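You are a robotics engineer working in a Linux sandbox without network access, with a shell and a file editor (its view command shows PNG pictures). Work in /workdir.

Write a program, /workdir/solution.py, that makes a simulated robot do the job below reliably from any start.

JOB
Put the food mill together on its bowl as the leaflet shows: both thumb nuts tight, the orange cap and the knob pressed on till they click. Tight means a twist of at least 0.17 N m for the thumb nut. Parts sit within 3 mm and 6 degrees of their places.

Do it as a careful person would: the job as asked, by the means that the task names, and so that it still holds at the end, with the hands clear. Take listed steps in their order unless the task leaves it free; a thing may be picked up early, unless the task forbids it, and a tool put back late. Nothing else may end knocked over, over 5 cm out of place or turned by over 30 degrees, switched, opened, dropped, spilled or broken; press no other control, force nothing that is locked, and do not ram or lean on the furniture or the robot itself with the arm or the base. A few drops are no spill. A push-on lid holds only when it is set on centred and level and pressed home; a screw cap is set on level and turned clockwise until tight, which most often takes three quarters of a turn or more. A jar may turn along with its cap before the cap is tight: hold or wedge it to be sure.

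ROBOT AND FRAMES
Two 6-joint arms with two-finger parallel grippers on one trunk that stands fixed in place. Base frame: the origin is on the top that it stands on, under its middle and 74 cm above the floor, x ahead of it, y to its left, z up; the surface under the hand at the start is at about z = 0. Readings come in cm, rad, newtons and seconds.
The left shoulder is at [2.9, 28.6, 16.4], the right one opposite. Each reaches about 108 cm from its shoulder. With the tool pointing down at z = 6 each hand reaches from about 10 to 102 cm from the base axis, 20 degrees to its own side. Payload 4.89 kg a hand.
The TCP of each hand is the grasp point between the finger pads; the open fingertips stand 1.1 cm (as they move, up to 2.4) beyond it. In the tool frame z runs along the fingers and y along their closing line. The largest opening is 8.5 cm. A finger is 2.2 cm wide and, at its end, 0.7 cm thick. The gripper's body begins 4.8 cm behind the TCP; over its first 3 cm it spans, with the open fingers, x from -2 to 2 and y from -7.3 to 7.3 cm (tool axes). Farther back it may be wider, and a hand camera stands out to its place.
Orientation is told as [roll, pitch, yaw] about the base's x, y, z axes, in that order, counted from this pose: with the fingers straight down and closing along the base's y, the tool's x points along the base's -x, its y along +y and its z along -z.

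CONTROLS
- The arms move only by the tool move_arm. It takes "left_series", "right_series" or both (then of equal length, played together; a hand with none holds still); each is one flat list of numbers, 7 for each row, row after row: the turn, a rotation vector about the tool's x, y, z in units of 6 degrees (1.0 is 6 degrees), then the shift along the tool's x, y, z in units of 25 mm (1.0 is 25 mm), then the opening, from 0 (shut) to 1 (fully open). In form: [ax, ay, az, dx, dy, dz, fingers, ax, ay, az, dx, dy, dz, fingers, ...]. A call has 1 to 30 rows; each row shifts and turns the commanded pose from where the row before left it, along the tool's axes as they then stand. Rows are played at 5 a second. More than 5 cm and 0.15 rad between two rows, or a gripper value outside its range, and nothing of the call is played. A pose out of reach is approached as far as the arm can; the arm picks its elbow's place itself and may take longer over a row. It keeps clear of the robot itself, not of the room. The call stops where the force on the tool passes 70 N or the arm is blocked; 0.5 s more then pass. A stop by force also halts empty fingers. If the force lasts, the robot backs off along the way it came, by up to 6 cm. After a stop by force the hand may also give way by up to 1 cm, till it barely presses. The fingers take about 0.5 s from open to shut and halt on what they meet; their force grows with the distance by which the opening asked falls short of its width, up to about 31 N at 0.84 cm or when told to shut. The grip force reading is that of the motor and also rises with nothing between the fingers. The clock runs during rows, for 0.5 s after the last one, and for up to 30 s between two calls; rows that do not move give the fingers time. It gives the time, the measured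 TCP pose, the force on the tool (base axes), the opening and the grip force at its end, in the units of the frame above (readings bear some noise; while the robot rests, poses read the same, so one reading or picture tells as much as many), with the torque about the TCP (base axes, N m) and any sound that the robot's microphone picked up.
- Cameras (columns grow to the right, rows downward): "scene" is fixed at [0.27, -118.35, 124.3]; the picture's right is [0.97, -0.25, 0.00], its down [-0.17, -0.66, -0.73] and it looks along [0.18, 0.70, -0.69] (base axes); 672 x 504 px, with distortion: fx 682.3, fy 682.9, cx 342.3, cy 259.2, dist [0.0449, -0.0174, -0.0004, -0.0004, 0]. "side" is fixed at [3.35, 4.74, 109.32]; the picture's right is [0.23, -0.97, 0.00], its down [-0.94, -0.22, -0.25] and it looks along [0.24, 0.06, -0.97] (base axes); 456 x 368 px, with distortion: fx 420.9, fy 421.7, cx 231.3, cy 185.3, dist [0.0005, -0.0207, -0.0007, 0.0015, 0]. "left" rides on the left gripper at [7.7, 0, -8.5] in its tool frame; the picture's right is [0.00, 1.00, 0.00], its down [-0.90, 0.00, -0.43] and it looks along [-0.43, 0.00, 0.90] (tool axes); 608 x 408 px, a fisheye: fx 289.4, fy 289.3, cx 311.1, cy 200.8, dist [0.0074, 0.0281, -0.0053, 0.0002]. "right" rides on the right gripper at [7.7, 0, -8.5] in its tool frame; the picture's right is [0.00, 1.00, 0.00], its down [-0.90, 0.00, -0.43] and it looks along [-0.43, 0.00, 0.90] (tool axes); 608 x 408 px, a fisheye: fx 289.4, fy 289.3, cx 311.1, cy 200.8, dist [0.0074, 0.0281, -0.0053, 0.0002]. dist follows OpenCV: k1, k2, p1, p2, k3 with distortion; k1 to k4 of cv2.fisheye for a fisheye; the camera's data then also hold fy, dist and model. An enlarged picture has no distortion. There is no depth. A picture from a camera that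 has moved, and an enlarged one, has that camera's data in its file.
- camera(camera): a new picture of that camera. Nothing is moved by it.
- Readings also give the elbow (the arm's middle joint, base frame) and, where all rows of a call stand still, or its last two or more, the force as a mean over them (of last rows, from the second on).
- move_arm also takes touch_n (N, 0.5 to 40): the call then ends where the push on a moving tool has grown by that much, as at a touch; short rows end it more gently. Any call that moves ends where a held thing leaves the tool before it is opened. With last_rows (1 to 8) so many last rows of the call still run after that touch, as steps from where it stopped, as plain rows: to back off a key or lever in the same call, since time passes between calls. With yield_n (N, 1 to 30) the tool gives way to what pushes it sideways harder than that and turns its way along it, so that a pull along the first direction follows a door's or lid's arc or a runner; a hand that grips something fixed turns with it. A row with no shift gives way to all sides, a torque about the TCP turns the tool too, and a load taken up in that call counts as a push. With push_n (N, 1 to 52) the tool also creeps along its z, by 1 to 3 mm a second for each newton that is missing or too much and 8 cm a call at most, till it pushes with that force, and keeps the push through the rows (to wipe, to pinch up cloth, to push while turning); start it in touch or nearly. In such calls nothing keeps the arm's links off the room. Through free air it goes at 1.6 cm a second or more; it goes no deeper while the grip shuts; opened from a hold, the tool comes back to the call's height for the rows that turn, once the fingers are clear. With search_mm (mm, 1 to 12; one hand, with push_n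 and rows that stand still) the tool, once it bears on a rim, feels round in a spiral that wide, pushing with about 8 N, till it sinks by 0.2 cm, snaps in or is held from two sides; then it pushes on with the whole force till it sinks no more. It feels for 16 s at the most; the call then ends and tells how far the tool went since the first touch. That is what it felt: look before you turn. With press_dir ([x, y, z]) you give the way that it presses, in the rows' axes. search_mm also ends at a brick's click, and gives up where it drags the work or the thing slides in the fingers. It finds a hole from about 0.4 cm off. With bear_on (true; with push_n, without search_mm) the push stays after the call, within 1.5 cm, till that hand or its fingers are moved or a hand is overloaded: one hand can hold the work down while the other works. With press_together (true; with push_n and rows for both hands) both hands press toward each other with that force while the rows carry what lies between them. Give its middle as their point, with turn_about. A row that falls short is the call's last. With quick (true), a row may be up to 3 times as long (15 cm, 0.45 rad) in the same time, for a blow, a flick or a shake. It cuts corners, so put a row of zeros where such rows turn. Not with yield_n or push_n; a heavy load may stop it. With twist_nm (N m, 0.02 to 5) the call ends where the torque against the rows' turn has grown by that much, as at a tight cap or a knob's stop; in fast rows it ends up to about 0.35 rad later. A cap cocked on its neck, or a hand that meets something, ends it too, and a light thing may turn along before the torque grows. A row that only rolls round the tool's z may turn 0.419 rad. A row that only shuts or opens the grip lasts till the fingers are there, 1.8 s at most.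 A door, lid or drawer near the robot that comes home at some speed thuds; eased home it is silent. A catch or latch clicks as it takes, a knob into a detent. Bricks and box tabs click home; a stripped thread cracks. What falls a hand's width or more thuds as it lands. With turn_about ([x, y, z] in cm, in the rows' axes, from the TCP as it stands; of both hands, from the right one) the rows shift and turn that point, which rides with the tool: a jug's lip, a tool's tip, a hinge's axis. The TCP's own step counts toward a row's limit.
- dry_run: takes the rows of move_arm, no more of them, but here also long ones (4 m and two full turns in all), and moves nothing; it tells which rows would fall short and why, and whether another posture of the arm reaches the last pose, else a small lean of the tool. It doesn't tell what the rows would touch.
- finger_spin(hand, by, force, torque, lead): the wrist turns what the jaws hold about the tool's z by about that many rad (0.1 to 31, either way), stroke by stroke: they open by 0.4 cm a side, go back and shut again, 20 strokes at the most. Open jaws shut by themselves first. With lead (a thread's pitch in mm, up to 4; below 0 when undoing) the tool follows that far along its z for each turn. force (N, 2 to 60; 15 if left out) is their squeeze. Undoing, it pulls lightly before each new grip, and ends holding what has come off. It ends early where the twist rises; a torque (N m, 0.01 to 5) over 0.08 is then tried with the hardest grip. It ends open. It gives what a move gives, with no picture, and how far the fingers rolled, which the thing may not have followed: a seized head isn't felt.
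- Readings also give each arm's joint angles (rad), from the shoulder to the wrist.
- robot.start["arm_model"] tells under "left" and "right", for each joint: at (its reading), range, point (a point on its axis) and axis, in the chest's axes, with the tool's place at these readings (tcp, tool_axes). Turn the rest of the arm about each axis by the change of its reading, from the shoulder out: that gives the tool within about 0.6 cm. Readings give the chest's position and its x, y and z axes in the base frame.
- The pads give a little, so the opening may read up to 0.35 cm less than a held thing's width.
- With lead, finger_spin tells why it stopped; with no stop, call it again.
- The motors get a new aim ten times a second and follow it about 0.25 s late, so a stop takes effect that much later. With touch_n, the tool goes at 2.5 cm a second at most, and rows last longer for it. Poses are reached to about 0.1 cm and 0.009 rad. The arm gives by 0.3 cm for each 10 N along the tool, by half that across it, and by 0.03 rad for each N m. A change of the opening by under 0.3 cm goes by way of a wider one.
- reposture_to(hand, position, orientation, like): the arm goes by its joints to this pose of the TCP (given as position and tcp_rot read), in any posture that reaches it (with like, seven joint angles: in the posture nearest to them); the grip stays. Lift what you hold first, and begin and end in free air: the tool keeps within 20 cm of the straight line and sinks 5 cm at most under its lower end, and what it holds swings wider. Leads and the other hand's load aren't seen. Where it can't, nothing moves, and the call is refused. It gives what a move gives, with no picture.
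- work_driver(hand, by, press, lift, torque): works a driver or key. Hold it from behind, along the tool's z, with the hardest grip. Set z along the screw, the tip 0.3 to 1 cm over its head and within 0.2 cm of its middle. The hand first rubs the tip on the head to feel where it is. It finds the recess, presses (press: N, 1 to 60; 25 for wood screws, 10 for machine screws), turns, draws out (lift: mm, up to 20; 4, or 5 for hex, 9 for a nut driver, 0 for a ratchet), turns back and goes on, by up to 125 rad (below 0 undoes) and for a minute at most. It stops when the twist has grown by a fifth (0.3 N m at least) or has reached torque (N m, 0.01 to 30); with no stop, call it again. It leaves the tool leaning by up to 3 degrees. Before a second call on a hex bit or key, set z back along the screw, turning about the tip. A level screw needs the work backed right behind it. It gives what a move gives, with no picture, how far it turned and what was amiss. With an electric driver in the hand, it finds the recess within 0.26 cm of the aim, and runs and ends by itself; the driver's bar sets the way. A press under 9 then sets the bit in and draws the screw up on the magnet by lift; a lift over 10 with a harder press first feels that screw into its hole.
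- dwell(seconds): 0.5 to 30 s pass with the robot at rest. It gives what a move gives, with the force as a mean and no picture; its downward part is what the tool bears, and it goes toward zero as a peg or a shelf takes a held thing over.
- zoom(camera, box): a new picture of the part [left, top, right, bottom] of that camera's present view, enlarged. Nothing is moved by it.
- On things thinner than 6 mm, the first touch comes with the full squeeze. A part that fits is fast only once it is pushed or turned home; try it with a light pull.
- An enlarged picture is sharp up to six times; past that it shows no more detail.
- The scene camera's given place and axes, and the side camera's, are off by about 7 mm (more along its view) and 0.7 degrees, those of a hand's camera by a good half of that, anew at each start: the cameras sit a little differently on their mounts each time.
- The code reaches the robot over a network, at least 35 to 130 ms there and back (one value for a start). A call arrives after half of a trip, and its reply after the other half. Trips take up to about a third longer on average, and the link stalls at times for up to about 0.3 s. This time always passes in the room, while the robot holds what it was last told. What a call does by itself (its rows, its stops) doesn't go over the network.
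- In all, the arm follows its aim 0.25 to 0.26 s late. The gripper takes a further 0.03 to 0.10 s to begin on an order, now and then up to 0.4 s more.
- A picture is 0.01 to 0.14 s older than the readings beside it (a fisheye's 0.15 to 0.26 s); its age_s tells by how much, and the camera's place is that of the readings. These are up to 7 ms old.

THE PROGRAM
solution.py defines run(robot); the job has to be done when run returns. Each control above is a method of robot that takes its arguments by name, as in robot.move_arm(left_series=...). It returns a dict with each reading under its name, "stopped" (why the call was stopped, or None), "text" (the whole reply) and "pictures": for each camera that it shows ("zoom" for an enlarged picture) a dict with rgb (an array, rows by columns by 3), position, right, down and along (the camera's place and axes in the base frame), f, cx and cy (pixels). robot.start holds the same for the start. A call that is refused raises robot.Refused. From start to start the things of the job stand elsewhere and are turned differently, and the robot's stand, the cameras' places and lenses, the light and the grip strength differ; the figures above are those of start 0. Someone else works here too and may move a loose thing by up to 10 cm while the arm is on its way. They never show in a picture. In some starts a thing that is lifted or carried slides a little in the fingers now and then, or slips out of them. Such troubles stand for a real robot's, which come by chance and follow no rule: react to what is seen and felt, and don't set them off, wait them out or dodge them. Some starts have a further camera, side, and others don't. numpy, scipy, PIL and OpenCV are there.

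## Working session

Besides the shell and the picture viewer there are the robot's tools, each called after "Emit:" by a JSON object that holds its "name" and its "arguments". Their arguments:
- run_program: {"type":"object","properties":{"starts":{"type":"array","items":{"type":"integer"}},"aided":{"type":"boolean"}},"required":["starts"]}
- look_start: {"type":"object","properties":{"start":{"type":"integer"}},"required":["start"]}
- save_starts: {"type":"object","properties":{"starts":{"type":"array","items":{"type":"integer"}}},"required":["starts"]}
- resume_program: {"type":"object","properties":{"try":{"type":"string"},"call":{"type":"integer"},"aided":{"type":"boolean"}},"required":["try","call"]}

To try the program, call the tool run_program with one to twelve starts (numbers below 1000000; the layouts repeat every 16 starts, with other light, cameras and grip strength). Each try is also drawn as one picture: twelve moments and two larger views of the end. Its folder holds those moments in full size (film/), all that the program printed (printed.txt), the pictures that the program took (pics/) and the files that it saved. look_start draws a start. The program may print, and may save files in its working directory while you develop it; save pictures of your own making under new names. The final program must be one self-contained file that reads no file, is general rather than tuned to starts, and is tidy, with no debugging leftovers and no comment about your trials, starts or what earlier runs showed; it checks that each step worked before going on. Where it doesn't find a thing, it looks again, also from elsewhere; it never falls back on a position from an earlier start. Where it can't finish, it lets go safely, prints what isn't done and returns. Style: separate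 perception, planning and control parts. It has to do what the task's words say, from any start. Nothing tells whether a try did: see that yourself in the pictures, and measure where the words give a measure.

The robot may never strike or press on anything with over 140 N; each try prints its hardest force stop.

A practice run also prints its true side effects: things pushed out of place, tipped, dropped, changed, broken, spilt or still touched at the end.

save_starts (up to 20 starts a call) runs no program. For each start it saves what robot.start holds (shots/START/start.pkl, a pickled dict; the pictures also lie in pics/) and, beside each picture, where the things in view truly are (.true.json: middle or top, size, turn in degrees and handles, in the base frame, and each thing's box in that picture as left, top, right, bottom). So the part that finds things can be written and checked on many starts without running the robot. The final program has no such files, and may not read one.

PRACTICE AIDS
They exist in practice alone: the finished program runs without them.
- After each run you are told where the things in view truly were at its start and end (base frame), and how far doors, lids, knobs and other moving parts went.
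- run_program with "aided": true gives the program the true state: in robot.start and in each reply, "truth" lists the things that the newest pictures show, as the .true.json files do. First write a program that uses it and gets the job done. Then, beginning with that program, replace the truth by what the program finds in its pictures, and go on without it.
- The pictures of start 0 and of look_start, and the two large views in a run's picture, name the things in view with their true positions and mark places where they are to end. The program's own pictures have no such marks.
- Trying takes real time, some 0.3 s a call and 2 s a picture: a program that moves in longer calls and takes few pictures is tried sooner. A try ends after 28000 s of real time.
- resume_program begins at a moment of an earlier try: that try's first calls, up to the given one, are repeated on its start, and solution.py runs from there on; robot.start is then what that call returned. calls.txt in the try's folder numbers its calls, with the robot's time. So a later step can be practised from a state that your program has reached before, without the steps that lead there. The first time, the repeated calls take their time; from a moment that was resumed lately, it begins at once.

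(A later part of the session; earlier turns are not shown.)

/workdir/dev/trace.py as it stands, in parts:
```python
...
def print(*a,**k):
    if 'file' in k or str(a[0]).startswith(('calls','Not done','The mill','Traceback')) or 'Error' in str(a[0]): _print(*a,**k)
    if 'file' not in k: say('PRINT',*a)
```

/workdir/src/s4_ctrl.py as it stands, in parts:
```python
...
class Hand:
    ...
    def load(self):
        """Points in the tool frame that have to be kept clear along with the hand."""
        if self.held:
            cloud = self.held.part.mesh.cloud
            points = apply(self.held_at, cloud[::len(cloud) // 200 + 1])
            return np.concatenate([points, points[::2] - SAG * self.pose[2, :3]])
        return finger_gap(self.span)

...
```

Emit:
{"name": "run_program", "arguments": {"starts": [76,77,78,79,80,81,82,83,84,85,86,87]}}

```text
start 76: the program ran to its end; ended at 1109 s after 563 calls; force stops 0; side effects: none; picture: runs/037_start76/film.png
truly, at the start (base frame, cm): puree bowl middle [37.6, 16.6, 3.5], turned -93.0 degrees; mill hopper middle [34.0, 49.1, 4.6], turned -91.0 degrees; sieve disc middle [34.2, 32.6, 1.7], turned -91.0 degrees; mill paddle middle [21.8, 13.1, 4.7], turned 81.0 degrees; spacer sleeve middle [38.9, -8.6, 2.2], turned 148.0 degrees; bridge bar middle [34.6, -13.9, 1.6], turned -89.0 degrees; mill crank middle [17.5, -20.7, 1.2], turned 19.0 degrees; thumb nut middle [25.9, 20.6, 0.8], turned 1.0 degrees; thumb nut middle [34.0, 6.9, 0.8], turned -90.0 degrees; shaft cap middle [35.6, -35.7, 0.8], turned 70.0 degrees; crank knob middle [46.0, 1.3, 1.7], turned 145.0 degrees; food mill leaflet middle [61.8, 11.5, 13.3], turned -87.0 degrees; crank tray middle [37.6, -13.8, 1.2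], turned -89.0 degrees; hopper tray middle [38.3, 41.3, 0.6], turned -91.0 degrees
truly, at the end (base frame, cm): puree bowl middle [37.6, 16.6, 3.5], turned -93.0 degrees; mill hopper middle [35.2, 14.4, 9.4], turned -46.0 degrees; sieve disc middle [37.8, 16.9, 6.9], turned -121.0 degrees; mill paddle middle [36.9, 17.8, 10.6], turned -47.0 degrees; spacer sleeve middle [37.8, 16.9, 10.4], turned 161.0 degrees; bridge bar middle [37.7, 16.9, 12.5], turned -46.0 degrees; mill crank middle [39.3, 15.2, 14.1], turned -47.0 degrees; thumb nut middle [32.3, 22.3, 13.6], turned -22.0 degrees; thumb nut middle [43.1, 11.3, 13.6], turned -134.0 degrees; shaft cap middle [37.7, 16.9, 15.2], turned 128.0 degrees; crank knob middle [40.9, 13.5, 15.7], turned 85.0 degrees; hopper tray middle [38.3, 41.3, 0.6], turned -91.0 degrees; folded yellow baby t-shirt middle [27.0, -60.5, 3.0], turned -89.0 degrees; folded yellow baby t-shirt middle [27.8, -60.2, 1.0], turned -91.0 degrees; crank tray middle [37.6, -13.8, 1.2], turned -89.0 degrees; yellow baby t-shirt middle [6.2, -62.8, 3.1]
The mill is assembled.

start 77: the program ran to its end; ended at 1163 s after 609 calls; force stops 0; side effects: none; picture: runs/037_start77/film.png
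truly, at the start (base frame, cm): puree bowl middle [19.4, 8.3, 3.5], turned 69.0 degrees; mill hopper middle [28.7, 41.8, 4.6], turned -178.0 degrees; sieve disc middle [29.4, 25.1, 1.7], turned -86.0 degrees; mill paddle middle [37.5, -11.3, 5.1], turned -90.0 degrees; spacer sleeve middle [21.3, -2.6, 1.8], turned -7.0 degrees; bridge bar middle [30.0, -18.0, 1.6], turned -90.0 degrees; mill crank middle [51.4, -18.9, 1.2], turned 170.0 degrees; thumb nut middle [16.9, -20.1, 0.8], turned -159.0 degrees; thumb nut middle [36.2, 3.9, 0.8], turned -129.0 degrees; shaft cap middle [24.6, -27.6, 1.2], turned 65.0 degrees; crank knob middle [17.2, -7.6, 1.7], turned 126.0 degrees; food mill leaflet middle [58.1, 6.7, 13.3], turned -89.0 degrees; hopper tray middle [32.8, 34.2, 0.6], turned -86.0 degrees; crank tray middle [33.0, -18.0, 1.2], turned -90.0 degrees
truly, at the end (base frame, cm): puree bowl middle [19.4, 8.4, 3.5], turned 69.0 degrees; mill hopper middle [18.9, 5.1, 9.4], turned -11.0 degrees; sieve disc middle [19.4, 8.5, 6.9], turned -112.0 degrees; mill paddle middle [18.3, 8.7, 10.6], turned -9.0 degrees; spacer sleeve middle [19.5, 8.5, 10.4], turned -15.0 degrees; bridge bar middle [19.6, 8.5, 12.5], turned -11.0 degrees; mill crank middle [21.9, 8.1, 14.1], turned -9.0 degrees; thumb nut middle [11.9, 9.9, 13.6], turned -117.0 degrees; thumb nut middle [27.1, 7.0, 13.6], turned -149.0 degrees; shaft cap middle [19.6, 8.5, 15.1], turned 100.0 degrees; crank knob middle [24.2, 7.8, 15.6], turned 145.0 degrees; hopper tray middle [32.8, 34.2, 0.6], turned -86.0 degrees; crank tray middle [33.0, -18.1, 1.2], turned -90.0 degrees; folded yellow baby t-shirt middle [22.0, -65.5, 3.0], turned -89.0 degrees; folded yellow baby t-shirt middle [22.8, -65.2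, 1.0], turned -91.0 degrees
thumb nut: the thumb nut is no longer where it was
The mill is assembled.

start 78: the program ran to its end; ended at 1028 s after 514 calls; force stops 0; side effects: none; picture: runs/037_start78/film.png
truly, at the start (base frame, cm): puree bowl middle [30.7, -4.3, 3.5], turned -88.0 degrees; mill hopper middle [38.2, 27.5, 4.6], turned -88.0 degrees; sieve disc middle [35.1, 13.4, 1.7], turned -88.0 degrees; mill paddle middle [59.9, -34.5, 4.7], turned -83.0 degrees; spacer sleeve middle [48.8, -1.5, 1.8], turned -10.0 degrees; bridge bar middle [35.0, -28.0, 1.6], turned -90.0 degrees; mill crank middle [17.1, -4.8, 1.2], turned 87.0 degrees; thumb nut middle [45.4, -10.5, 0.8], turned -166.0 degrees; thumb nut middle [22.3, -14.8, 0.8], turned 71.0 degrees; shaft cap middle [43.3, -2.9, 0.8], turned 22.0 degrees; crank knob middle [39.8, -21.0, 2.1], turned -7.0 degrees; crank tray middle [38.0, -28.0, 1.2], turned -90.0 degrees; hopper tray middle [38.8, 22.3, 0.6], turned -88.0 degrees; food mill leaflet middle [62.6, -3.5, 13.3], turned -91.0 degrees
truly, at the end (base frame, cm): puree bowl middle [30.7, -4.5, 3.5], turned -89.0 degrees; mill hopper middle [30.7, -1.1, 9.4], turned 179.0 degrees; sieve disc middle [30.8, -4.5, 6.9], turned -149.0 degrees; mill paddle middle [31.9, -4.5, 10.6], turned -177.0 degrees; spacer sleeve middle [30.7, -4.5, 10.4], turned -22.0 degrees; bridge bar middle [30.7, -4.5, 12.5], turned 179.0 degrees; mill crank middle [28.3, -4.6, 14.1], turned -178.0 degrees; thumb nut middle [38.3, -4.7, 13.6], turned 177.0 degrees; thumb nut middle [22.9, -4.4, 13.6], turned -4.0 degrees; shaft cap middle [30.7, -4.5, 15.2], turned -88.0 degrees; crank knob middle [26.0, -4.7, 15.6], turned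 21.0 degrees; crank tray middle [38.0, -28.0, 1.2], turned -90.0 degrees; hopper tray middle [38.8, 22.3, 0.6], turned -88.0 degrees
The mill is assembled.

start 79: the program ran to its end; ended at 1142 s after 554 calls; force stops 0; side effects: none; picture: runs/037_start79/film.png
truly, at the start (base frame, cm): puree bowl middle [23.4, 4.7, 3.5], turned -6.0 degrees; mill hopper middle [38.3, 46.1, 4.6], turned 104.0 degrees; sieve disc middle [34.6, 28.0, 1.7], turned -88.0 degrees; mill paddle middle [45.4, -12.2, 5.1], turned -177.0 degrees; spacer sleeve middle [36.2, -34.7, 1.8], turned -14.0 degrees; bridge bar middle [35.0, -18.0, 1.6], turned -90.0 degrees; mill crank middle [41.1, 12.0, 1.2], turned 160.0 degrees; thumb nut middle [29.3, 15.5, 0.8], turned 4.0 degrees; thumb nut middle [22.0, -22.2, 0.8], turned -30.0 degrees; shaft cap middle [43.7, 1.7, 0.8], turned -75.0 degrees; crank knob middle [39.5, -1.9, 1.7], turned -179.0 degrees; food mill leaflet middle [61.8, 4.4, 13.3], turned -91.0 degrees; hopper tray middle [38.3, 36.9, 0.6], turned -88.0 degrees; crank tray middle [38.0, -18.0, 1.2], turned -90.0 degrees
truly, at the end (base frame, cm): puree bowl middle [23.5, 4.7, 3.5], turned -6.0 degrees; mill hopper middle [24.2, 8.0, 9.4], turned 169.0 degrees; sieve disc middle [23.6, 4.5, 6.9], turned -129.0 degrees; mill paddle middle [24.7, 4.3, 10.6], turned 169.0 degrees; spacer sleeve middle [23.6, 4.5, 10.4], turned 50.0 degrees; bridge bar middle [23.5, 4.6, 12.5], turned 170.0 degrees; mill crank middle [21.2, 5.0, 14.1], turned 169.0 degrees; thumb nut middle [31.1, 3.2, 13.6], turned -83.0 degrees; thumb nut middle [15.9, 6.1, 13.6], turned -13.0 degrees; shaft cap middle [23.6, 4.5, 15.2], turned -87.0 degrees; crank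 knob middle [18.9, 5.5, 15.6], turned -144.0 degrees; hopper tray middle [38.3, 36.9, 0.6], turned -88.0 degrees; crank tray middle [38.0, -18.0, 1.2], turned -90.0 degrees; folded yellow baby t-shirt middle [27.0, -65.5, 3.0], turned -89.0 degrees; folded yellow baby t-shirt middle [27.8, -65.2, 1.0], turned -91.0 degrees
The mill is assembled.

start 80: the program ran to its end; ended at 1028 s after 516 calls; force stops 0; side effects: none; picture: runs/037_start80/film.png
truly, at the start (base frame, cm): puree bowl middle [27.5, 8.9, 3.5], turned 100.0 degrees; mill hopper middle [42.8, 44.4, 4.6], turned 131.0 degrees; sieve disc middle [35.6, 24.8, 1.7], turned -90.0 degrees; mill paddle middle [12.3, -10.9, 4.7], turned 161.0 degrees; spacer sleeve middle [25.8, -35.4, 1.8], turned -9.0 degrees; bridge bar middle [35.0, -18.0, 1.6], turned -90.0 degrees; mill crank middle [42.7, 1.8, 1.2], turned -59.0 degrees; thumb nut middle [50.6, -18.3, 0.8], turned 64.0 degrees; thumb nut middle [44.4, 12.8, 0.8], turned -160.0 degrees; shaft cap middle [30.6, -34.2, 0.8], turned 89.0 degrees; crank knob middle [26.9, -2.2, 1.7], turned 168.0 degrees; crank tray middle [38.0, -18.0, 1.2], turned -90.0 degrees; food mill leaflet middle [62.5, 7.4, 13.3], turned -91.0 degrees; hopper tray middle [39.6, 33.7, 0.6], turned -90.0 degrees
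truly, at the end (base frame, cm): puree bowl middle [27.2, 9.1, 3.5], turned 99.0 degrees; mill hopper middle [27.7, 12.4, 9.4], turned 169.0 degrees; sieve disc middle [27.2, 9.0, 6.9], turned -131.0 degrees; mill paddle middle [28.3, 8.7, 10.6], turned 166.0 degrees; spacer sleeve middle [27.1, 9.0, 10.4], turned 50.0 degrees; bridge bar middle [27.1, 9.0, 12.5], turned 170.0 degrees; mill crank middle [24.8, 9.6, 14.1], turned 166.0 degrees; thumb nut middle [34.6, 7.6, 13.6], turned 92.0 degrees; thumb nut middle [19.5, 10.5, 13.6], turned 179.0 degrees; shaft cap middle [27.1, 9.0, 15.1], turned 152.0 degrees; crank knob middle [22.5, 10.2, 15.6], turned 157.0 degrees; hopper tray middle [39.6, 33.7, 0.6], turned -90.0 degrees; crank tray middle [38.0, -18.0, 1.2], turned -90.0 degrees; folded yellow baby t-shirt middle [27.0, -65.5, 3.0], turned -89.0 degrees; folded yellow baby t-shirt middle [27.8, -65.2, 1.0], turned -91.0 degrees
The mill is assembled.

start 81: the program ran to its end; ended at 1054 s after 519 calls; force stops 0; side effects: none; picture: runs/037_start81/film.png
truly, at the start (base frame, cm): puree bowl middle [22.8, 7.1, 3.5], turned -18.0 degrees; mill hopper middle [37.1, 39.5, 4.6], turned -95.0 degrees; sieve disc middle [32.4, 25.9, 1.7], turned -95.0 degrees; mill paddle middle [46.0, -32.5, 5.1], turned 11.0 degrees; spacer sleeve middle [40.4, -24.1, 2.2], turned -68.0 degrees; bridge bar middle [35.0, -23.0, 1.6], turned -90.0 degrees; mill crank middle [42.7, 4.0, 1.2], turned 179.0 degrees; thumb nut middle [20.5, -24.6, 0.8], turned 101.0 degrees; thumb nut middle [22.8, -10.4, 0.8], turned 26.0 degrees; shaft cap middle [47.3, -9.4, 0.8], turned -148.0 degrees; crank knob middle [19.5, -32.5, 1.7], turned -109.0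 degrees; food mill leaflet middle [61.9, 1.5, 13.3], turned -92.0 degrees; crank tray middle [38.0, -23.0, 1.2], turned -90.0 degrees; hopper tray middle [37.1, 34.3, 0.6], turned -95.0 degrees
truly, at the end (base frame, cm): puree bowl middle [22.9, 7.1, 3.5], turned -18.0 degrees; mill hopper middle [23.9, 10.3, 9.4], turned 159.0 degrees; sieve disc middle [22.8, 7.1, 6.9], turned -146.0 degrees; mill paddle middle [23.8, 6.7, 10.6], turned 160.0 degrees; spacer sleeve middle [22.7, 7.1, 10.4], turned -14.0 degrees; bridge bar middle [22.7, 7.1, 12.5], turned 159.0 degrees; mill crank middle [20.5, 7.9, 14.1], turned 160.0 degrees; thumb nut middle [29.9, 4.4, 13.6], turned 93.0 degrees; thumb nut middle [15.5, 9.9, 13.6], turned 35.0 degrees; shaft cap middle [22.7, 7.1, 15.1], turned -139.0 degrees; crank knob middle [18.3, 8.6, 15.7], turned -84.0 degrees; hopper tray middle [37.1, 34.3, 0.6], turned -95.0 degrees; crank tray middle [38.0, -23.0, 1.2], turned -90.0 degrees; folded yellow baby t-shirt middle [27.0, -70.5, 3.0], turned -89.0 degrees; folded yellow baby t-shirt middle [27.8, -70.2, 1.0], turned -91.0 degrees
The mill is assembled.

start 82: the program ran to its end; ended at 1132 s after 533 calls; force stops 0; side effects: none; picture: runs/037_start82/film.png
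truly, at the start (base frame, cm): puree bowl middle [30.5, 14.9, 3.5], turned -179.0 degrees; mill hopper middle [43.3, 51.5, 4.6], turned 159.0 degrees; sieve disc middle [35.6, 32.4, 1.7], turned -89.0 degrees; mill paddle middle [44.5, 1.1, 4.9], turned 95.0 degrees; spacer sleeve middle [41.5, -9.0, 2.2], turned -119.0 degrees; bridge bar middle [35.0, -13.0, 1.6], turned -90.0 degrees; mill crank middle [15.5, -0.5, 1.2], turned 171.0 degrees; thumb nut middle [45.9, 14.6, 0.8], turned 2.0 degrees; thumb nut middle [23.4, -3.5, 0.8], turned 180.0 degrees; shaft cap middle [25.5, -20.8, 0.8], turned 180.0 degrees; crank knob middle [50.3, -19.1, 1.7], turned -99.0 degrees; crank tray middle [38.0, -13.0, 1.2], turned -90.0 degrees; hopper tray middle [39.5, 41.3, 0.6], turned -89.0 degrees; food mill leaflet middle [62.2, 7.8, 13.3], turned -90.0 degrees
truly, at the end (base frame, cm): puree bowl middle [30.6, 15.1, 3.5], turned -179.0 degrees; mill hopper middle [32.4, 12.3, 9.4], turned 30.0 degrees; sieve disc middle [30.6, 15.2, 6.9], turned -132.0 degrees; mill paddle middle [29.6, 14.6, 10.7], turned 30.0 degrees; spacer sleeve middle [30.7, 15.2, 10.4], turned -147.0 degrees; bridge bar middle [30.8, 15.2, 12.5], turned 30.0 degrees; mill crank middle [32.8, 16.4, 14.1], turned 30.0 degrees; thumb nut middle [37.3, 19.1, 13.6], turned 26.0 degrees; thumb nut middle [24.0, 11.4, 13.6], turned 152.0 degrees; shaft cap middle [30.8, 15.3, 15.2], turned -121.0 degrees; crank knob middle [34.9, 17.6, 15.5], turned -55.0 degrees; hopper tray middle [39.5, 41.3, 0.6], turned -89.0 degrees; folded yellow baby t-shirt middle [27.0, -60.5, 3.0], turned -89.0 degrees; folded yellow baby t-shirt middle [27.8, -60.2, 1.0], turned -91.0 degrees; crank tray middle [38.0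, -13.0, 1.2], turned -90.0 degrees; yellow baby t-shirt middle [6.2, -62.8, 3.1]
The mill is assembled.

start 83: the program ran to its end; ended at 1056 s after 541 calls; force stops 0; side effects: none; picture: runs/037_start83/film.png
truly, at the start (base frame, cm): puree bowl middle [27.5, 8.0, 3.5], turned -18.0 degrees; mill hopper middle [38.4, 44.4, 4.6], turned -95.0 degrees; sieve disc middle [33.5, 30.8, 1.7], turned -95.0 degrees; mill paddle middle [42.8, 7.5, 4.7], turned -51.0 degrees; spacer sleeve middle [43.9, -26.8, 2.2], turned -76.0 degrees; bridge bar middle [35.0, -18.0, 1.6], turned -90.0 degrees; mill crank middle [50.0, -20.0, 1.7], turned 5.0 degrees; thumb nut middle [12.7, -12.9, 0.8], turned -19.0 degrees; thumb nut middle [40.0, -9.3, 1.2], turned -119.0 degrees; shaft cap middle [47.3, -34.7, 0.8], turned -160.0 degrees; crank knob middle [22.7, -14.6, 1.7], turned -10.0 degrees; food mill leaflet middle [62.5, 7.4, 13.3], turned -91.0 degrees; hopper tray middle [38.3, 39.2, 0.6], turned -95.0 degrees; crank tray middle [38.0, -18.0, 1.2], turned -90.0 degrees
truly, at the end (base frame, cm): puree bowl middle [27.8, 8.0, 3.5], turned -18.0 degrees; mill hopper middle [28.4, 11.3, 9.4], turned 172.0 degrees; sieve disc middle [28.0, 7.8, 6.9], turned -133.0 degrees; mill paddle middle [29.2, 7.7, 10.6], turned 172.0 degrees; spacer sleeve middle [28.0, 7.9, 10.4], turned -23.0 degrees; bridge bar middle [28.0, 7.9, 12.5], turned 171.0 degrees; mill crank middle [25.7, 8.2, 14.1], turned 172.0 degrees; thumb nut middle [20.3, 9.0, 13.6], turned -42.0 degrees; thumb nut middle [35.5, 6.7, 13.6], turned -107.0 degrees; shaft cap middle [28.0, 7.9, 15.2], turned -95.0 degrees; crank knob middle [23.4, 8.5, 15.7], turned 12.0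 degrees; hopper tray middle [38.3, 39.2, 0.6], turned -95.0 degrees; crank tray middle [38.0, -18.0, 1.2], turned -90.0 degrees; folded yellow baby t-shirt middle [27.0, -65.5, 3.0], turned -89.0 degrees; folded yellow baby t-shirt middle [27.8, -65.2, 1.0], turned -91.0 degrees
paddle: the paddle is no longer where it was
The mill is assembled.

start 84: the program ran to its end; ended at 1149 s after 570 calls; force stops 0; side effects: none; picture: runs/037_start84/film.png
truly, at the start (base frame, cm): puree bowl middle [22.7, 10.1, 3.5], turned -87.0 degrees; mill hopper middle [37.8, 48.0, 4.6], turned -98.0 degrees; sieve disc middle [32.2, 34.6, 1.7], turned -98.0 degrees; mill paddle middle [17.3, -4.8, 4.7], turned -131.0 degrees; spacer sleeve middle [57.9, -13.0, 1.8], turned -19.0 degrees; bridge bar middle [35.0, -13.0, 1.6], turned -90.0 degrees; mill crank middle [21.5, -20.2, 1.2], turned 76.0 degrees; thumb nut middle [38.4, 18.6, 0.8], turned -91.0 degrees; thumb nut middle [28.6, 22.4, 0.8], turned 151.0 degrees; shaft cap middle [32.7, 8.8, 0.8], turned -154.0 degrees; crank knob middle [44.4, 10.3, 1.7], turned 40.0 degrees; crank tray middle [38.0, -13.0, 1.2], turned -90.0 degrees; food mill leaflet middle [62.7, 14.0, 13.3], turned -88.0 degrees; hopper tray middle [37.4, 42.8, 0.6], turned -98.0 degrees
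truly, at the end (base frame, cm): puree bowl middle [22.8, 10.1, 3.5], turned -88.0 degrees; mill hopper middle [23.5, 6.7, 9.4], turned 10.0 degrees; sieve disc middle [22.7, 10.1, 6.9], turned -146.0 degrees; mill paddle middle [21.7, 9.9, 10.6], turned 10.0 degrees; spacer sleeve middle [22.8, 10.0, 10.4], turned 19.0 degrees; bridge bar middle [22.9, 10.0, 12.5], turned 10.0 degrees; mill crank middle [25.2, 10.5, 14.1], turned 10.0 degrees; thumb nut middle [30.5, 11.4, 13.6], turned -129.0 degrees; thumb nut middle [15.3, 8.7, 13.6], turned 144.0 degrees; shaft cap middle [22.8, 10.1, 15.1], turned 139.0 degrees; crank knob middle [27.4, 10.9, 15.7], turned -21.0 degrees; hopper tray middle [37.4, 42.8, 0.6], turned -98.0 degrees; folded yellow baby t-shirt middle [27.0, -60.5, 3.0], turned -89.0 degrees; folded yellow baby t-shirt middle [27.8, -60.2, 1.0], turned -91.0 degrees; crank tray middle [38.0, -13.0, 1.2], turned -90.0 degrees; yellow baby t-shirt middle [6.2, -62.8, 3.1]
knob: the knob is no longer where it was
The mill is assembled.

start 85: the program ran to its end; ended at 1254 s after 696 calls; force stops 0; side effects: none; picture: runs/037_start85/film.png
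truly, at the start (base frame, cm): puree bowl middle [22.4, 6.4, 3.5], turned 47.0 degrees; mill hopper middle [37.8, 41.7, 4.6], turned -90.0 degrees; sieve disc middle [34.4, 27.7, 1.7], turned -90.0 degrees; mill paddle middle [42.1, -32.1, 4.7], turned -166.0 degrees; spacer sleeve middle [43.7, -9.1, 2.2], turned 15.0 degrees; bridge bar middle [35.0, -18.0, 1.6], turned -90.0 degrees; mill crank middle [42.5, 13.5, 1.2], turned 157.0 degrees; thumb nut middle [21.0, -10.1, 0.8], turned 154.0 degrees; thumb nut middle [40.8, -14.1, 1.2], turned -28.0 degrees; shaft cap middle [22.7, -27.8, 0.8], turned -17.0 degrees; crank knob middle [30.7, -35.2, 1.7], turned -82.0 degrees; food mill leaflet middle [62.7, 7.0, 13.3], turned -91.0 degrees; crank tray middle [38.0, -18.0, 1.2], turned -90.0 degrees; hopper tray middle [38.3, 36.5, 0.6], turned -90.0 degrees
truly, at the end (base frame, cm): puree bowl middle [21.2, 5.9, 3.5], turned 33.0 degrees; mill hopper middle [23.2, 8.6, 9.4], turned 142.0 degrees; sieve disc middle [21.2, 5.8, 6.9], turned -143.0 degrees; mill paddle middle [22.2, 5.2, 10.6], turned 147.0 degrees; spacer sleeve middle [21.2, 5.9, 10.4], turned 58.0 degrees; bridge bar middle [21.1, 5.9, 12.5], turned -38.0 degrees; mill crank middle [19.1, 7.2, 14.1], turned 147.0 degrees; thumb nut middle [15.0, 10.6, 13.6], turned 145.0 degrees; thumb nut middle [27.2, 1.2, 13.6], turned -26.0 degrees; shaft cap middle [21.2, 5.9, 15.2], turned 32.0 degrees; crank knob middle [17.2, 8.5, 15.6], turned 29.0 degrees; hopper tray middle [38.3, 36.5, 0.6], turned -90.0 degrees; crank tray middle [38.0, -18.0, 1.2], turned -90.0 degrees; folded yellow baby t-shirt middle [27.0, -65.5, 3.0], turned -89.0 degrees; folded yellow baby t-shirt middle [27.8, -65.2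, 1.0], turned -91.0 degrees
paddle: it does not go down to its seat
The mill is assembled.

start 86: the program ran to its end; ended at 1049 s after 552 calls; force stops 0; side effects: none; picture: runs/037_start86/film.png
truly, at the start (base frame, cm): puree bowl middle [37.8, 5.6, 3.5], turned -121.0 degrees; mill hopper middle [38.5, 38.1, 4.6], turned -90.0 degrees; sieve disc middle [34.8, 24.1, 1.7], turned -90.0 degrees; mill paddle middle [18.8, -22.6, 4.7], turned 143.0 degrees; spacer sleeve middle [40.0, -20.4, 2.2], turned 62.0 degrees; bridge bar middle [35.0, -23.0, 1.6], turned -90.0 degrees; mill crank middle [57.5, -25.8, 1.2], turned 174.0 degrees; thumb nut middle [25.9, 8.0, 0.8], turned -58.0 degrees; thumb nut middle [30.2, -7.5, 0.8], turned 39.0 degrees; shaft cap middle [36.3, -37.1, 0.8], turned 140.0 degrees; crank knob middle [30.9, -40.3, 1.7], turned 57.0 degrees; food mill leaflet middle [62.2, 6.7, 13.3], turned -89.0 degrees; crank tray middle [38.0, -23.0, 1.2], turned -90.0 degrees; hopper tray middle [38.8, 32.9, 0.6], turned -90.0 degrees
truly, at the end (base frame, cm): puree bowl middle [37.8, 5.6, 3.5], turned -121.0 degrees; mill hopper middle [38.8, 8.7, 9.4], turned 160.0 degrees; sieve disc middle [37.6, 5.4, 6.9], turned -112.0 degrees; mill paddle middle [38.8, 5.0, 10.6], turned 158.0 degrees; spacer sleeve middle [37.7, 5.4, 10.4], turned 69.0 degrees; bridge bar middle [37.6, 5.5, 12.5], turned 160.0 degrees; mill crank middle [35.5, 6.3, 14.1], turned 158.0 degrees; thumb nut middle [30.4, 8.2, 13.6], turned -112.0 degrees; thumb nut middle [44.8, 2.9, 13.6], turned -11.0 degrees; shaft cap middle [37.7, 5.4, 15.2], turned -90.0 degrees; crank knob middle [33.3, 7.2, 15.7], turned 126.0 degrees; hopper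 tray middle [38.8, 32.9, 0.6], turned -90.0 degrees; crank tray middle [38.0, -23.0, 1.2], turned -90.0 degrees; folded yellow baby t-shirt middle [27.0, -70.5, 3.0], turned -89.0 degrees; folded yellow baby t-shirt middle [27.8, -70.2, 1.0], turned -91.0 degrees
sleeve: the sleeve is no longer where it was
The mill is assembled.

start 87: the program ran to its end; ended at 1109 s after 581 calls; force stops 0; side effects: none; picture: runs/037_start87/film.png
truly, at the start (base frame, cm): puree bowl middle [27.0, 4.3, 3.5], turned -131.0 degrees; mill hopper middle [35.5, 42.7, 4.6], turned 154.0 degrees; sieve disc middle [33.8, 23.0, 1.7], turned -85.0 degrees; mill paddle middle [42.5, -16.3, 5.1], turned -90.0 degrees; spacer sleeve middle [51.9, -24.7, 1.8], turned 16.0 degrees; bridge bar middle [35.0, -23.0, 1.6], turned -90.0 degrees; mill crank middle [29.4, -40.4, 1.2], turned -32.0 degrees; thumb nut middle [19.7, -19.6, 0.8], turned 85.0 degrees; thumb nut middle [21.8, -9.4, 0.8], turned -140.0 degrees; shaft cap middle [23.5, -20.1, 0.8], turned -3.0 degrees; crank knob middle [40.1, -4.2, 1.7], turned 157.0 degrees; food mill leaflet middle [62.5, 2.1, 13.3], turned -91.0 degrees; crank tray middle [38.0, -23.0, 1.2], turned -90.0 degrees; hopper tray middle [37.0, 32.1, 0.6], turned -85.0 degrees
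truly, at the end (base frame, cm): puree bowl middle [27.0, 4.3, 3.5], turned -131.0 degrees; mill hopper middle [26.9, 7.7, 9.4], turned -179.0 degrees; sieve disc middle [26.9, 4.4, 6.9], turned -114.0 degrees; mill paddle middle [28.1, 4.4, 10.6], turned 180.0 degrees; spacer sleeve middle [26.9, 4.3, 10.4], turned 78.0 degrees; bridge bar middle [26.8, 4.3, 12.5], turned -179.0 degrees; mill crank middle [24.5, 4.4, 14.1], turned 180.0 degrees; thumb nut middle [19.2, 4.2, 13.6], turned 51.0 degrees; thumb nut middle [34.6, 4.4, 13.6], turned -176.0 degrees; shaft cap middle [26.9, 4.4, 15.1], turned 12.0 degrees; crank knob middle [22.2, 4.4, 15.7], turned -157.0 degrees; hopper tray middle [37.0, 32.1, 0.6], turned -85.0 degrees; crank tray middle [38.0, -23.0, 1.2], turned -90.0 degrees; folded yellow baby t-shirt middle [27.0, -70.5, 3.0], turned -89.0 degrees; folded yellow baby t-shirt middle [27.8, -70.2, 1.0], turned -91.0 degrees
sleeve: the sleeve is no longer where it was
thumb nut: the thumb nut is no longer where it was
The mill is assembled.
```

View /workdir/runs/037_start85/film.png

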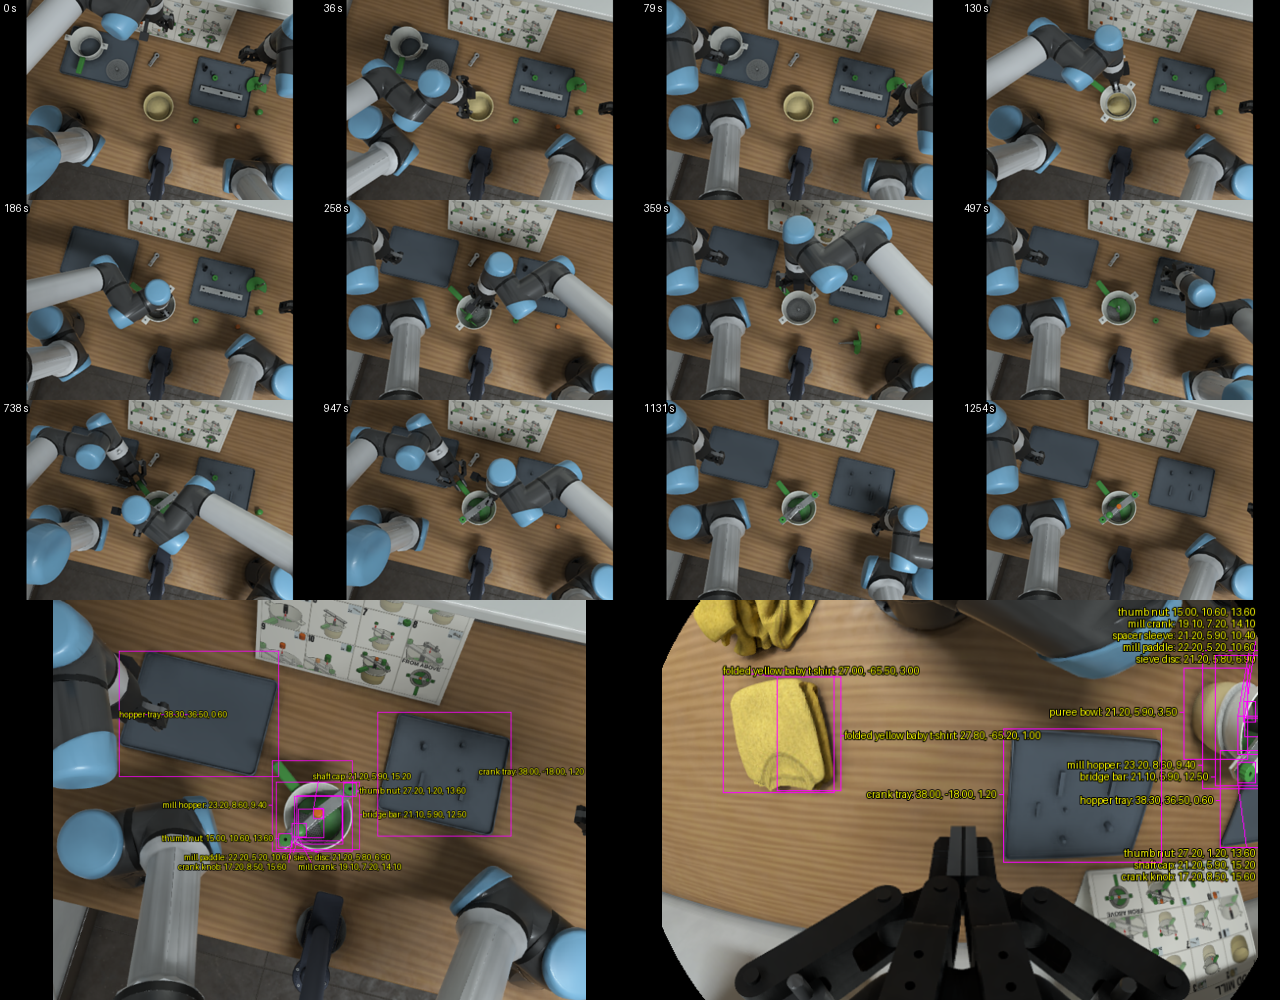

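```bash
cd /workdir; cp solution.py /tmp/solution_037.py; cp -r src /workdir/src_bak_037; cat runs/037_start85/printed.txt; awk '{printf "%s:%s:%s ",$1,$2,substr($4,1,1)}' runs/037_start85/calls.txt | cut -c1-4200; echo; ls runs/037_start85/pics | grep png | tr '\n' ' ' | sed 's/_zoom.png//g' | cut -c1-700
```

```text
paddle: it does not go down to its seat
The mill is assembled.
1:1.6:m 2:3.1:m 3:5.3:m 4:7.0:m 5:8.2:m 6:9.2:d 7:9.3:z 8:10.5:m 9:11.5:d 10:11.6:z 11:11.6:z 12:13.8:m 13:14.9:d 14:14.9:z 15:15.0:z 16:17.2:m 17:18.3:m 18:19.4:d 19:19.4:z 20:20.6:m 21:21.7:d 22:21.8:z 23:21.8:z 24:24.0:m 25:25.1:d 26:25.1:z 27:25.2:z 28:27.5:m 29:30.7:m 30:31.7:d 31:31.8:z 32:35.8:m 33:36.8:d 34:36.9:z 35:39.9:m 36:41.0:d 37:41.0:z 38:47.6:m 39:49.4:m 40:50.4:d 41:50.5:z 42:55.8:m 43:58.8:m 44:59.8:d 45:59.9:z 46:63.5:m 47:64.5:d 48:64.6:z 49:67.6:m 50:68.6:d 51:68.7:z 52:71.7:m 53:72.8:d 54:72.8:z 55:79.5:m 56:82.0:m 57:95.4:m 58:96.5:d 59:96.5:z 60:99.4:m 61:100.4:d 62:100.5:z 63:105.4:m 64:106.5:d 65:106.5:z 66:110.1:m 67:111.2:d 68:111.2:z 69:113.4:m 70:115.8:m 71:116.8:d 72:116.9:z 73:119.8:m 74:120.7:m 75:122.0:m 76:123.3:m 77:124.4:d 78:124.5:z 79:130.5:m 80:131.6:d 81:131.6:z 82:132.7:d 83:132.7:z 84:133.7:m 85:134.7:m 86:135.6:m 87:136.6:m 88:139.2:m 89:140.6:m 90:141.9:m 91:143.7:m 92:144.8:d 93:144.8:z 94:147.8:m 95:148.9:d 96:148.9:z 97:151.8:m 98:152.8:d 99:152.9:z 100:155.5:m 101:156.6:d 102:156.6:z 103:160.9:m 104:162.3:m 105:163.3:d 106:163.4:z 107:165.3:m 108:166.2:m 109:167.6:m 110:168.9:m 111:170.0:d 112:170.1:z 113:175.2:m 114:176.3:d 115:176.3:z 116:177.4:d 117:177.5:z 118:178.5:m 119:179.4:m 120:180.4:m 121:186.4:m 122:187.7:m 123:188.9:m 124:190.7:m 125:191.8:d 126:191.8:z 127:191.9:z 128:195.1:m 129:196.2:d 130:196.2:z 131:196.3:z 132:201.7:m 133:203.7:m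 134:204.7:d 135:204.8:z 136:204.8:z 137:207.5:m 138:208.7:d 139:208.8:z 140:210.9:m 141:213.5:m 142:214.6:d 143:214.6:z 144:218.0:m 145:219.0:m 146:220.3:m 147:221.5:m 148:222.5:d 149:222.6:z 150:228.4:m 151:229.4:d 152:229.5:z 153:230.7:d 154:230.8:z 155:230.8:z 156:233.1:m 157:234.2:m 158:235.4:m 159:236.5:m 160:237.5:m 161:238.4:m 162:239.4:m 163:240.4:m 164:244.2:m 165:245.2:m 166:246.1:m 167:247.1:m 168:249.1:m 169:250.0:m 170:251.0:m 171:251.9:m 172:253.5:m 173:254.5:m 174:255.4:m 175:256.4:m 176:257.8:m 177:258.7:m 178:259.7:m 179:260.6:m 180:262.0:m 181:262.9:m 182:263.9:m 183:264.8:m 184:266.2:m 185:267.1:m 186:268.1:m 187:269.1:m 188:270.3:m 189:271.2:m 190:272.2:m 191:273.1:m 192:274.3:m 193:275.2:m 194:276.2:m 195:277.1:m 196:278.4:m 197:279.3:m 198:280.3:m 199:281.2:m 200:282.5:m 201:283.4:m 202:284.4:m 203:285.3:m 204:286.7:m 205:287.6:m 206:288.6:m 207:289.5:m 208:290.9:m 209:291.9:m 210:292.8:m 211:293.8:m 212:295.2:m 213:296.2:m 214:297.1:m 215:298.1:m 216:299.4:m 217:303.9:m 218:310.0:m 219:313.2:m 220:314.5:m 221:315.9:m 222:319.9:m 223:321.4:m 224:322.5:d 225:322.5:z 226:323.7:m 227:324.8:d 228:324.8:z 229:324.9:z 230:327.1:m 231:328.1:d 232:328.2:z 233:328.3:z 234:330.5:m 235:332.0:m 236:333.1:d 237:333.1:z 238:334.3:m 239:335.4:d 240:335.4:z 241:335.5:z 242:337.7:m 243:338.7:d 244:338.8:z 245:338.9:z 246:341.0:m 247:354.3:m 248:355.3:d 249:355.4:z 250:359.2:m 251:360.2:d 252:360.3:z 253:363.8:m 254:364.9:d 255:364.9:z 256:367.3:m 257:368.4:d 258:368.4:z 259:371.0:m 260:374.0:m 261:375.1:d 262:375.1:z 263:378.5:m 264:379.4:m 265:380.8:m 266:381.9:m 267:382.9:d 268:383.0:z 269:388.1:m 270:391.1:m 271:392.4:m 272:393.8:m 273:396.3:m 274:397.4:d 275:397.4:z 276:401.0:m 277:402.1:d 278:402.1:z 279:407.4:m 280:408.8:m 281:409.8:d 282:409.9:z 283:413.3:m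 284:414.2:m 285:415.6:m 286:416.9:m 287:418.0:d 288:418.0:z 289:425.2:m 290:428.4:m 291:429.7:m 292:431.1:m 293:437.8:m 294:438.8:d 295:438.9:z 296:441.5:m 297:442.6:d 298:442.6:z 299:447.0:m 300:448.1:m 301:449.2:d 302:449.3:z 303:452.7:m 304:453.6:m 305:455.0:m 306:456.3:m 307:457.4:d 308:457.5:z 309:464.9:m 310:466.7:m 311:467.8:d 312:467.8:z 313:468.9:d 314:468.9:z 315:469.1:z 316:470.2:m 317:471.2:m 318:472.1:m 319:477.7:m 320:479.1:m 321:480.4:m 322:482.0:m 323:483.1:d 324:483.1:z 325:483.2:z 326:487.8:m 327:488.9:d 328:488.9:z 329:489.0:z 330:493.2:m 331:494.3:d 332:494.3:z 333:494.4:z 334:497.1:m 335:498.1:d 336:498.1:z 337:501.6:m 338:502.9:m 339:504.0:d 340:504.1:z 341:506.1:m 342:507.1:m 343:508.5:m 344:509.8:m 345:510.9:d 346:510.9:z 347:515.6:m 348:516.6:d 349:516.7:z 350:517.8:d 351:517.8:z 352:517.9:z 353:518.9:m 354:520.1:m 355:521.2:m 356:522.4:m 357:528.2:m 358:529.6:m 359:530.7:m 360:532.3:m 361:533.4:d 362:533.4:z 363:533.5:z 364:536.7:m 365:537

000_left.png 000_right.png 000_scene.png 000_side.png 008 012 013 016 017 022 025 026 030 031 036 040 044 049 054 058 062 065 072 075 080 083 088 095 099 101 112 116 119 123 127 134 138 140 150 151 154 156 160 161 165 169 176 179 182 183 259 262 263 266 267 271 274 275 279 280 284 288 291 294 298 305 312 316 320 326 334 337 342 348 352 354 355 365 366 369 370 373 374 378 382 388 391 393 394 405 406 409 410 413 416 420 427 431 437 439 440 478 479 482 483 486 489 493 499 503 509 511 529 530 533 534 537 538 541 545 552 555 561 563 581 582 585 586 589 592 596 602 607 613 615 616 640 641 644 645 649 652 656 662 665 667 668 678 679 682 683 686 689 694 700 703 705 706 731 732 735 736 739 740 741 74
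```

```bash
cd /workdir; cat > /tmp/m.py <<'E'
import cv2,sys,numpy as np
d=sys.argv[1]; ims=[cv2.resize(cv2.imread(f'/workdir/runs/{d}/pics/{int(n):03d}_zoom.png'),(330,330),interpolation=cv2.INTER_AREA) for n in sys.argv[2:]]
for im,n in zip(ims,sys.argv[2:]): cv2.putText(im,n,(5,20),0,.7,(0,255,255),2)
ims+=[ims[0]*0]*(-len(ims)%4); cv2.imwrite('/workdir/v/m.png',np.vstack([np.hstack(ims[i:i+4]) for i in range(0,len(ims),4)]))
E
python3 /tmp/m.py 037_start85 160 165 169 176 179 182 183 288; for n in 169 176 179; do python3 -c "
import json;d=json.load(open('runs/037_start85/pics/${n}_zoom.json'));print({k:d[k] for k in d if k in('position','along','right','down','f','cx','cy')})"; done
```

```text
{'position': [33.61, -34.12, 22.82], 'right': [-0.2389, 0.971, -0.0026], 'down': [0.8766, 0.2168, 0.4296], 'along': [0.4178, 0.1004, -0.903], 'f': 739.6, 'cx': 310.4, 'cy': 300.2}
{'position': [33.48, -34.3, 17.81], 'right': [-0.2398, 0.9708, 0.0073], 'down': [0.8741, 0.2126, 0.4367], 'along': [0.4224, 0.1112, -0.8996], 'f': 395.7, 'cx': 312.4, 'cy': 210.7}
{'position': [15.21, 9.66, 30.51], 'right': [0.4111, 0.9116, 0.0035], 'down': [0.8221, -0.3724, 0.4305], 'along': [0.3938, -0.1741, -0.9026], 'f': 395.7, 'cx': 312.4, 'cy': 209.7}
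```

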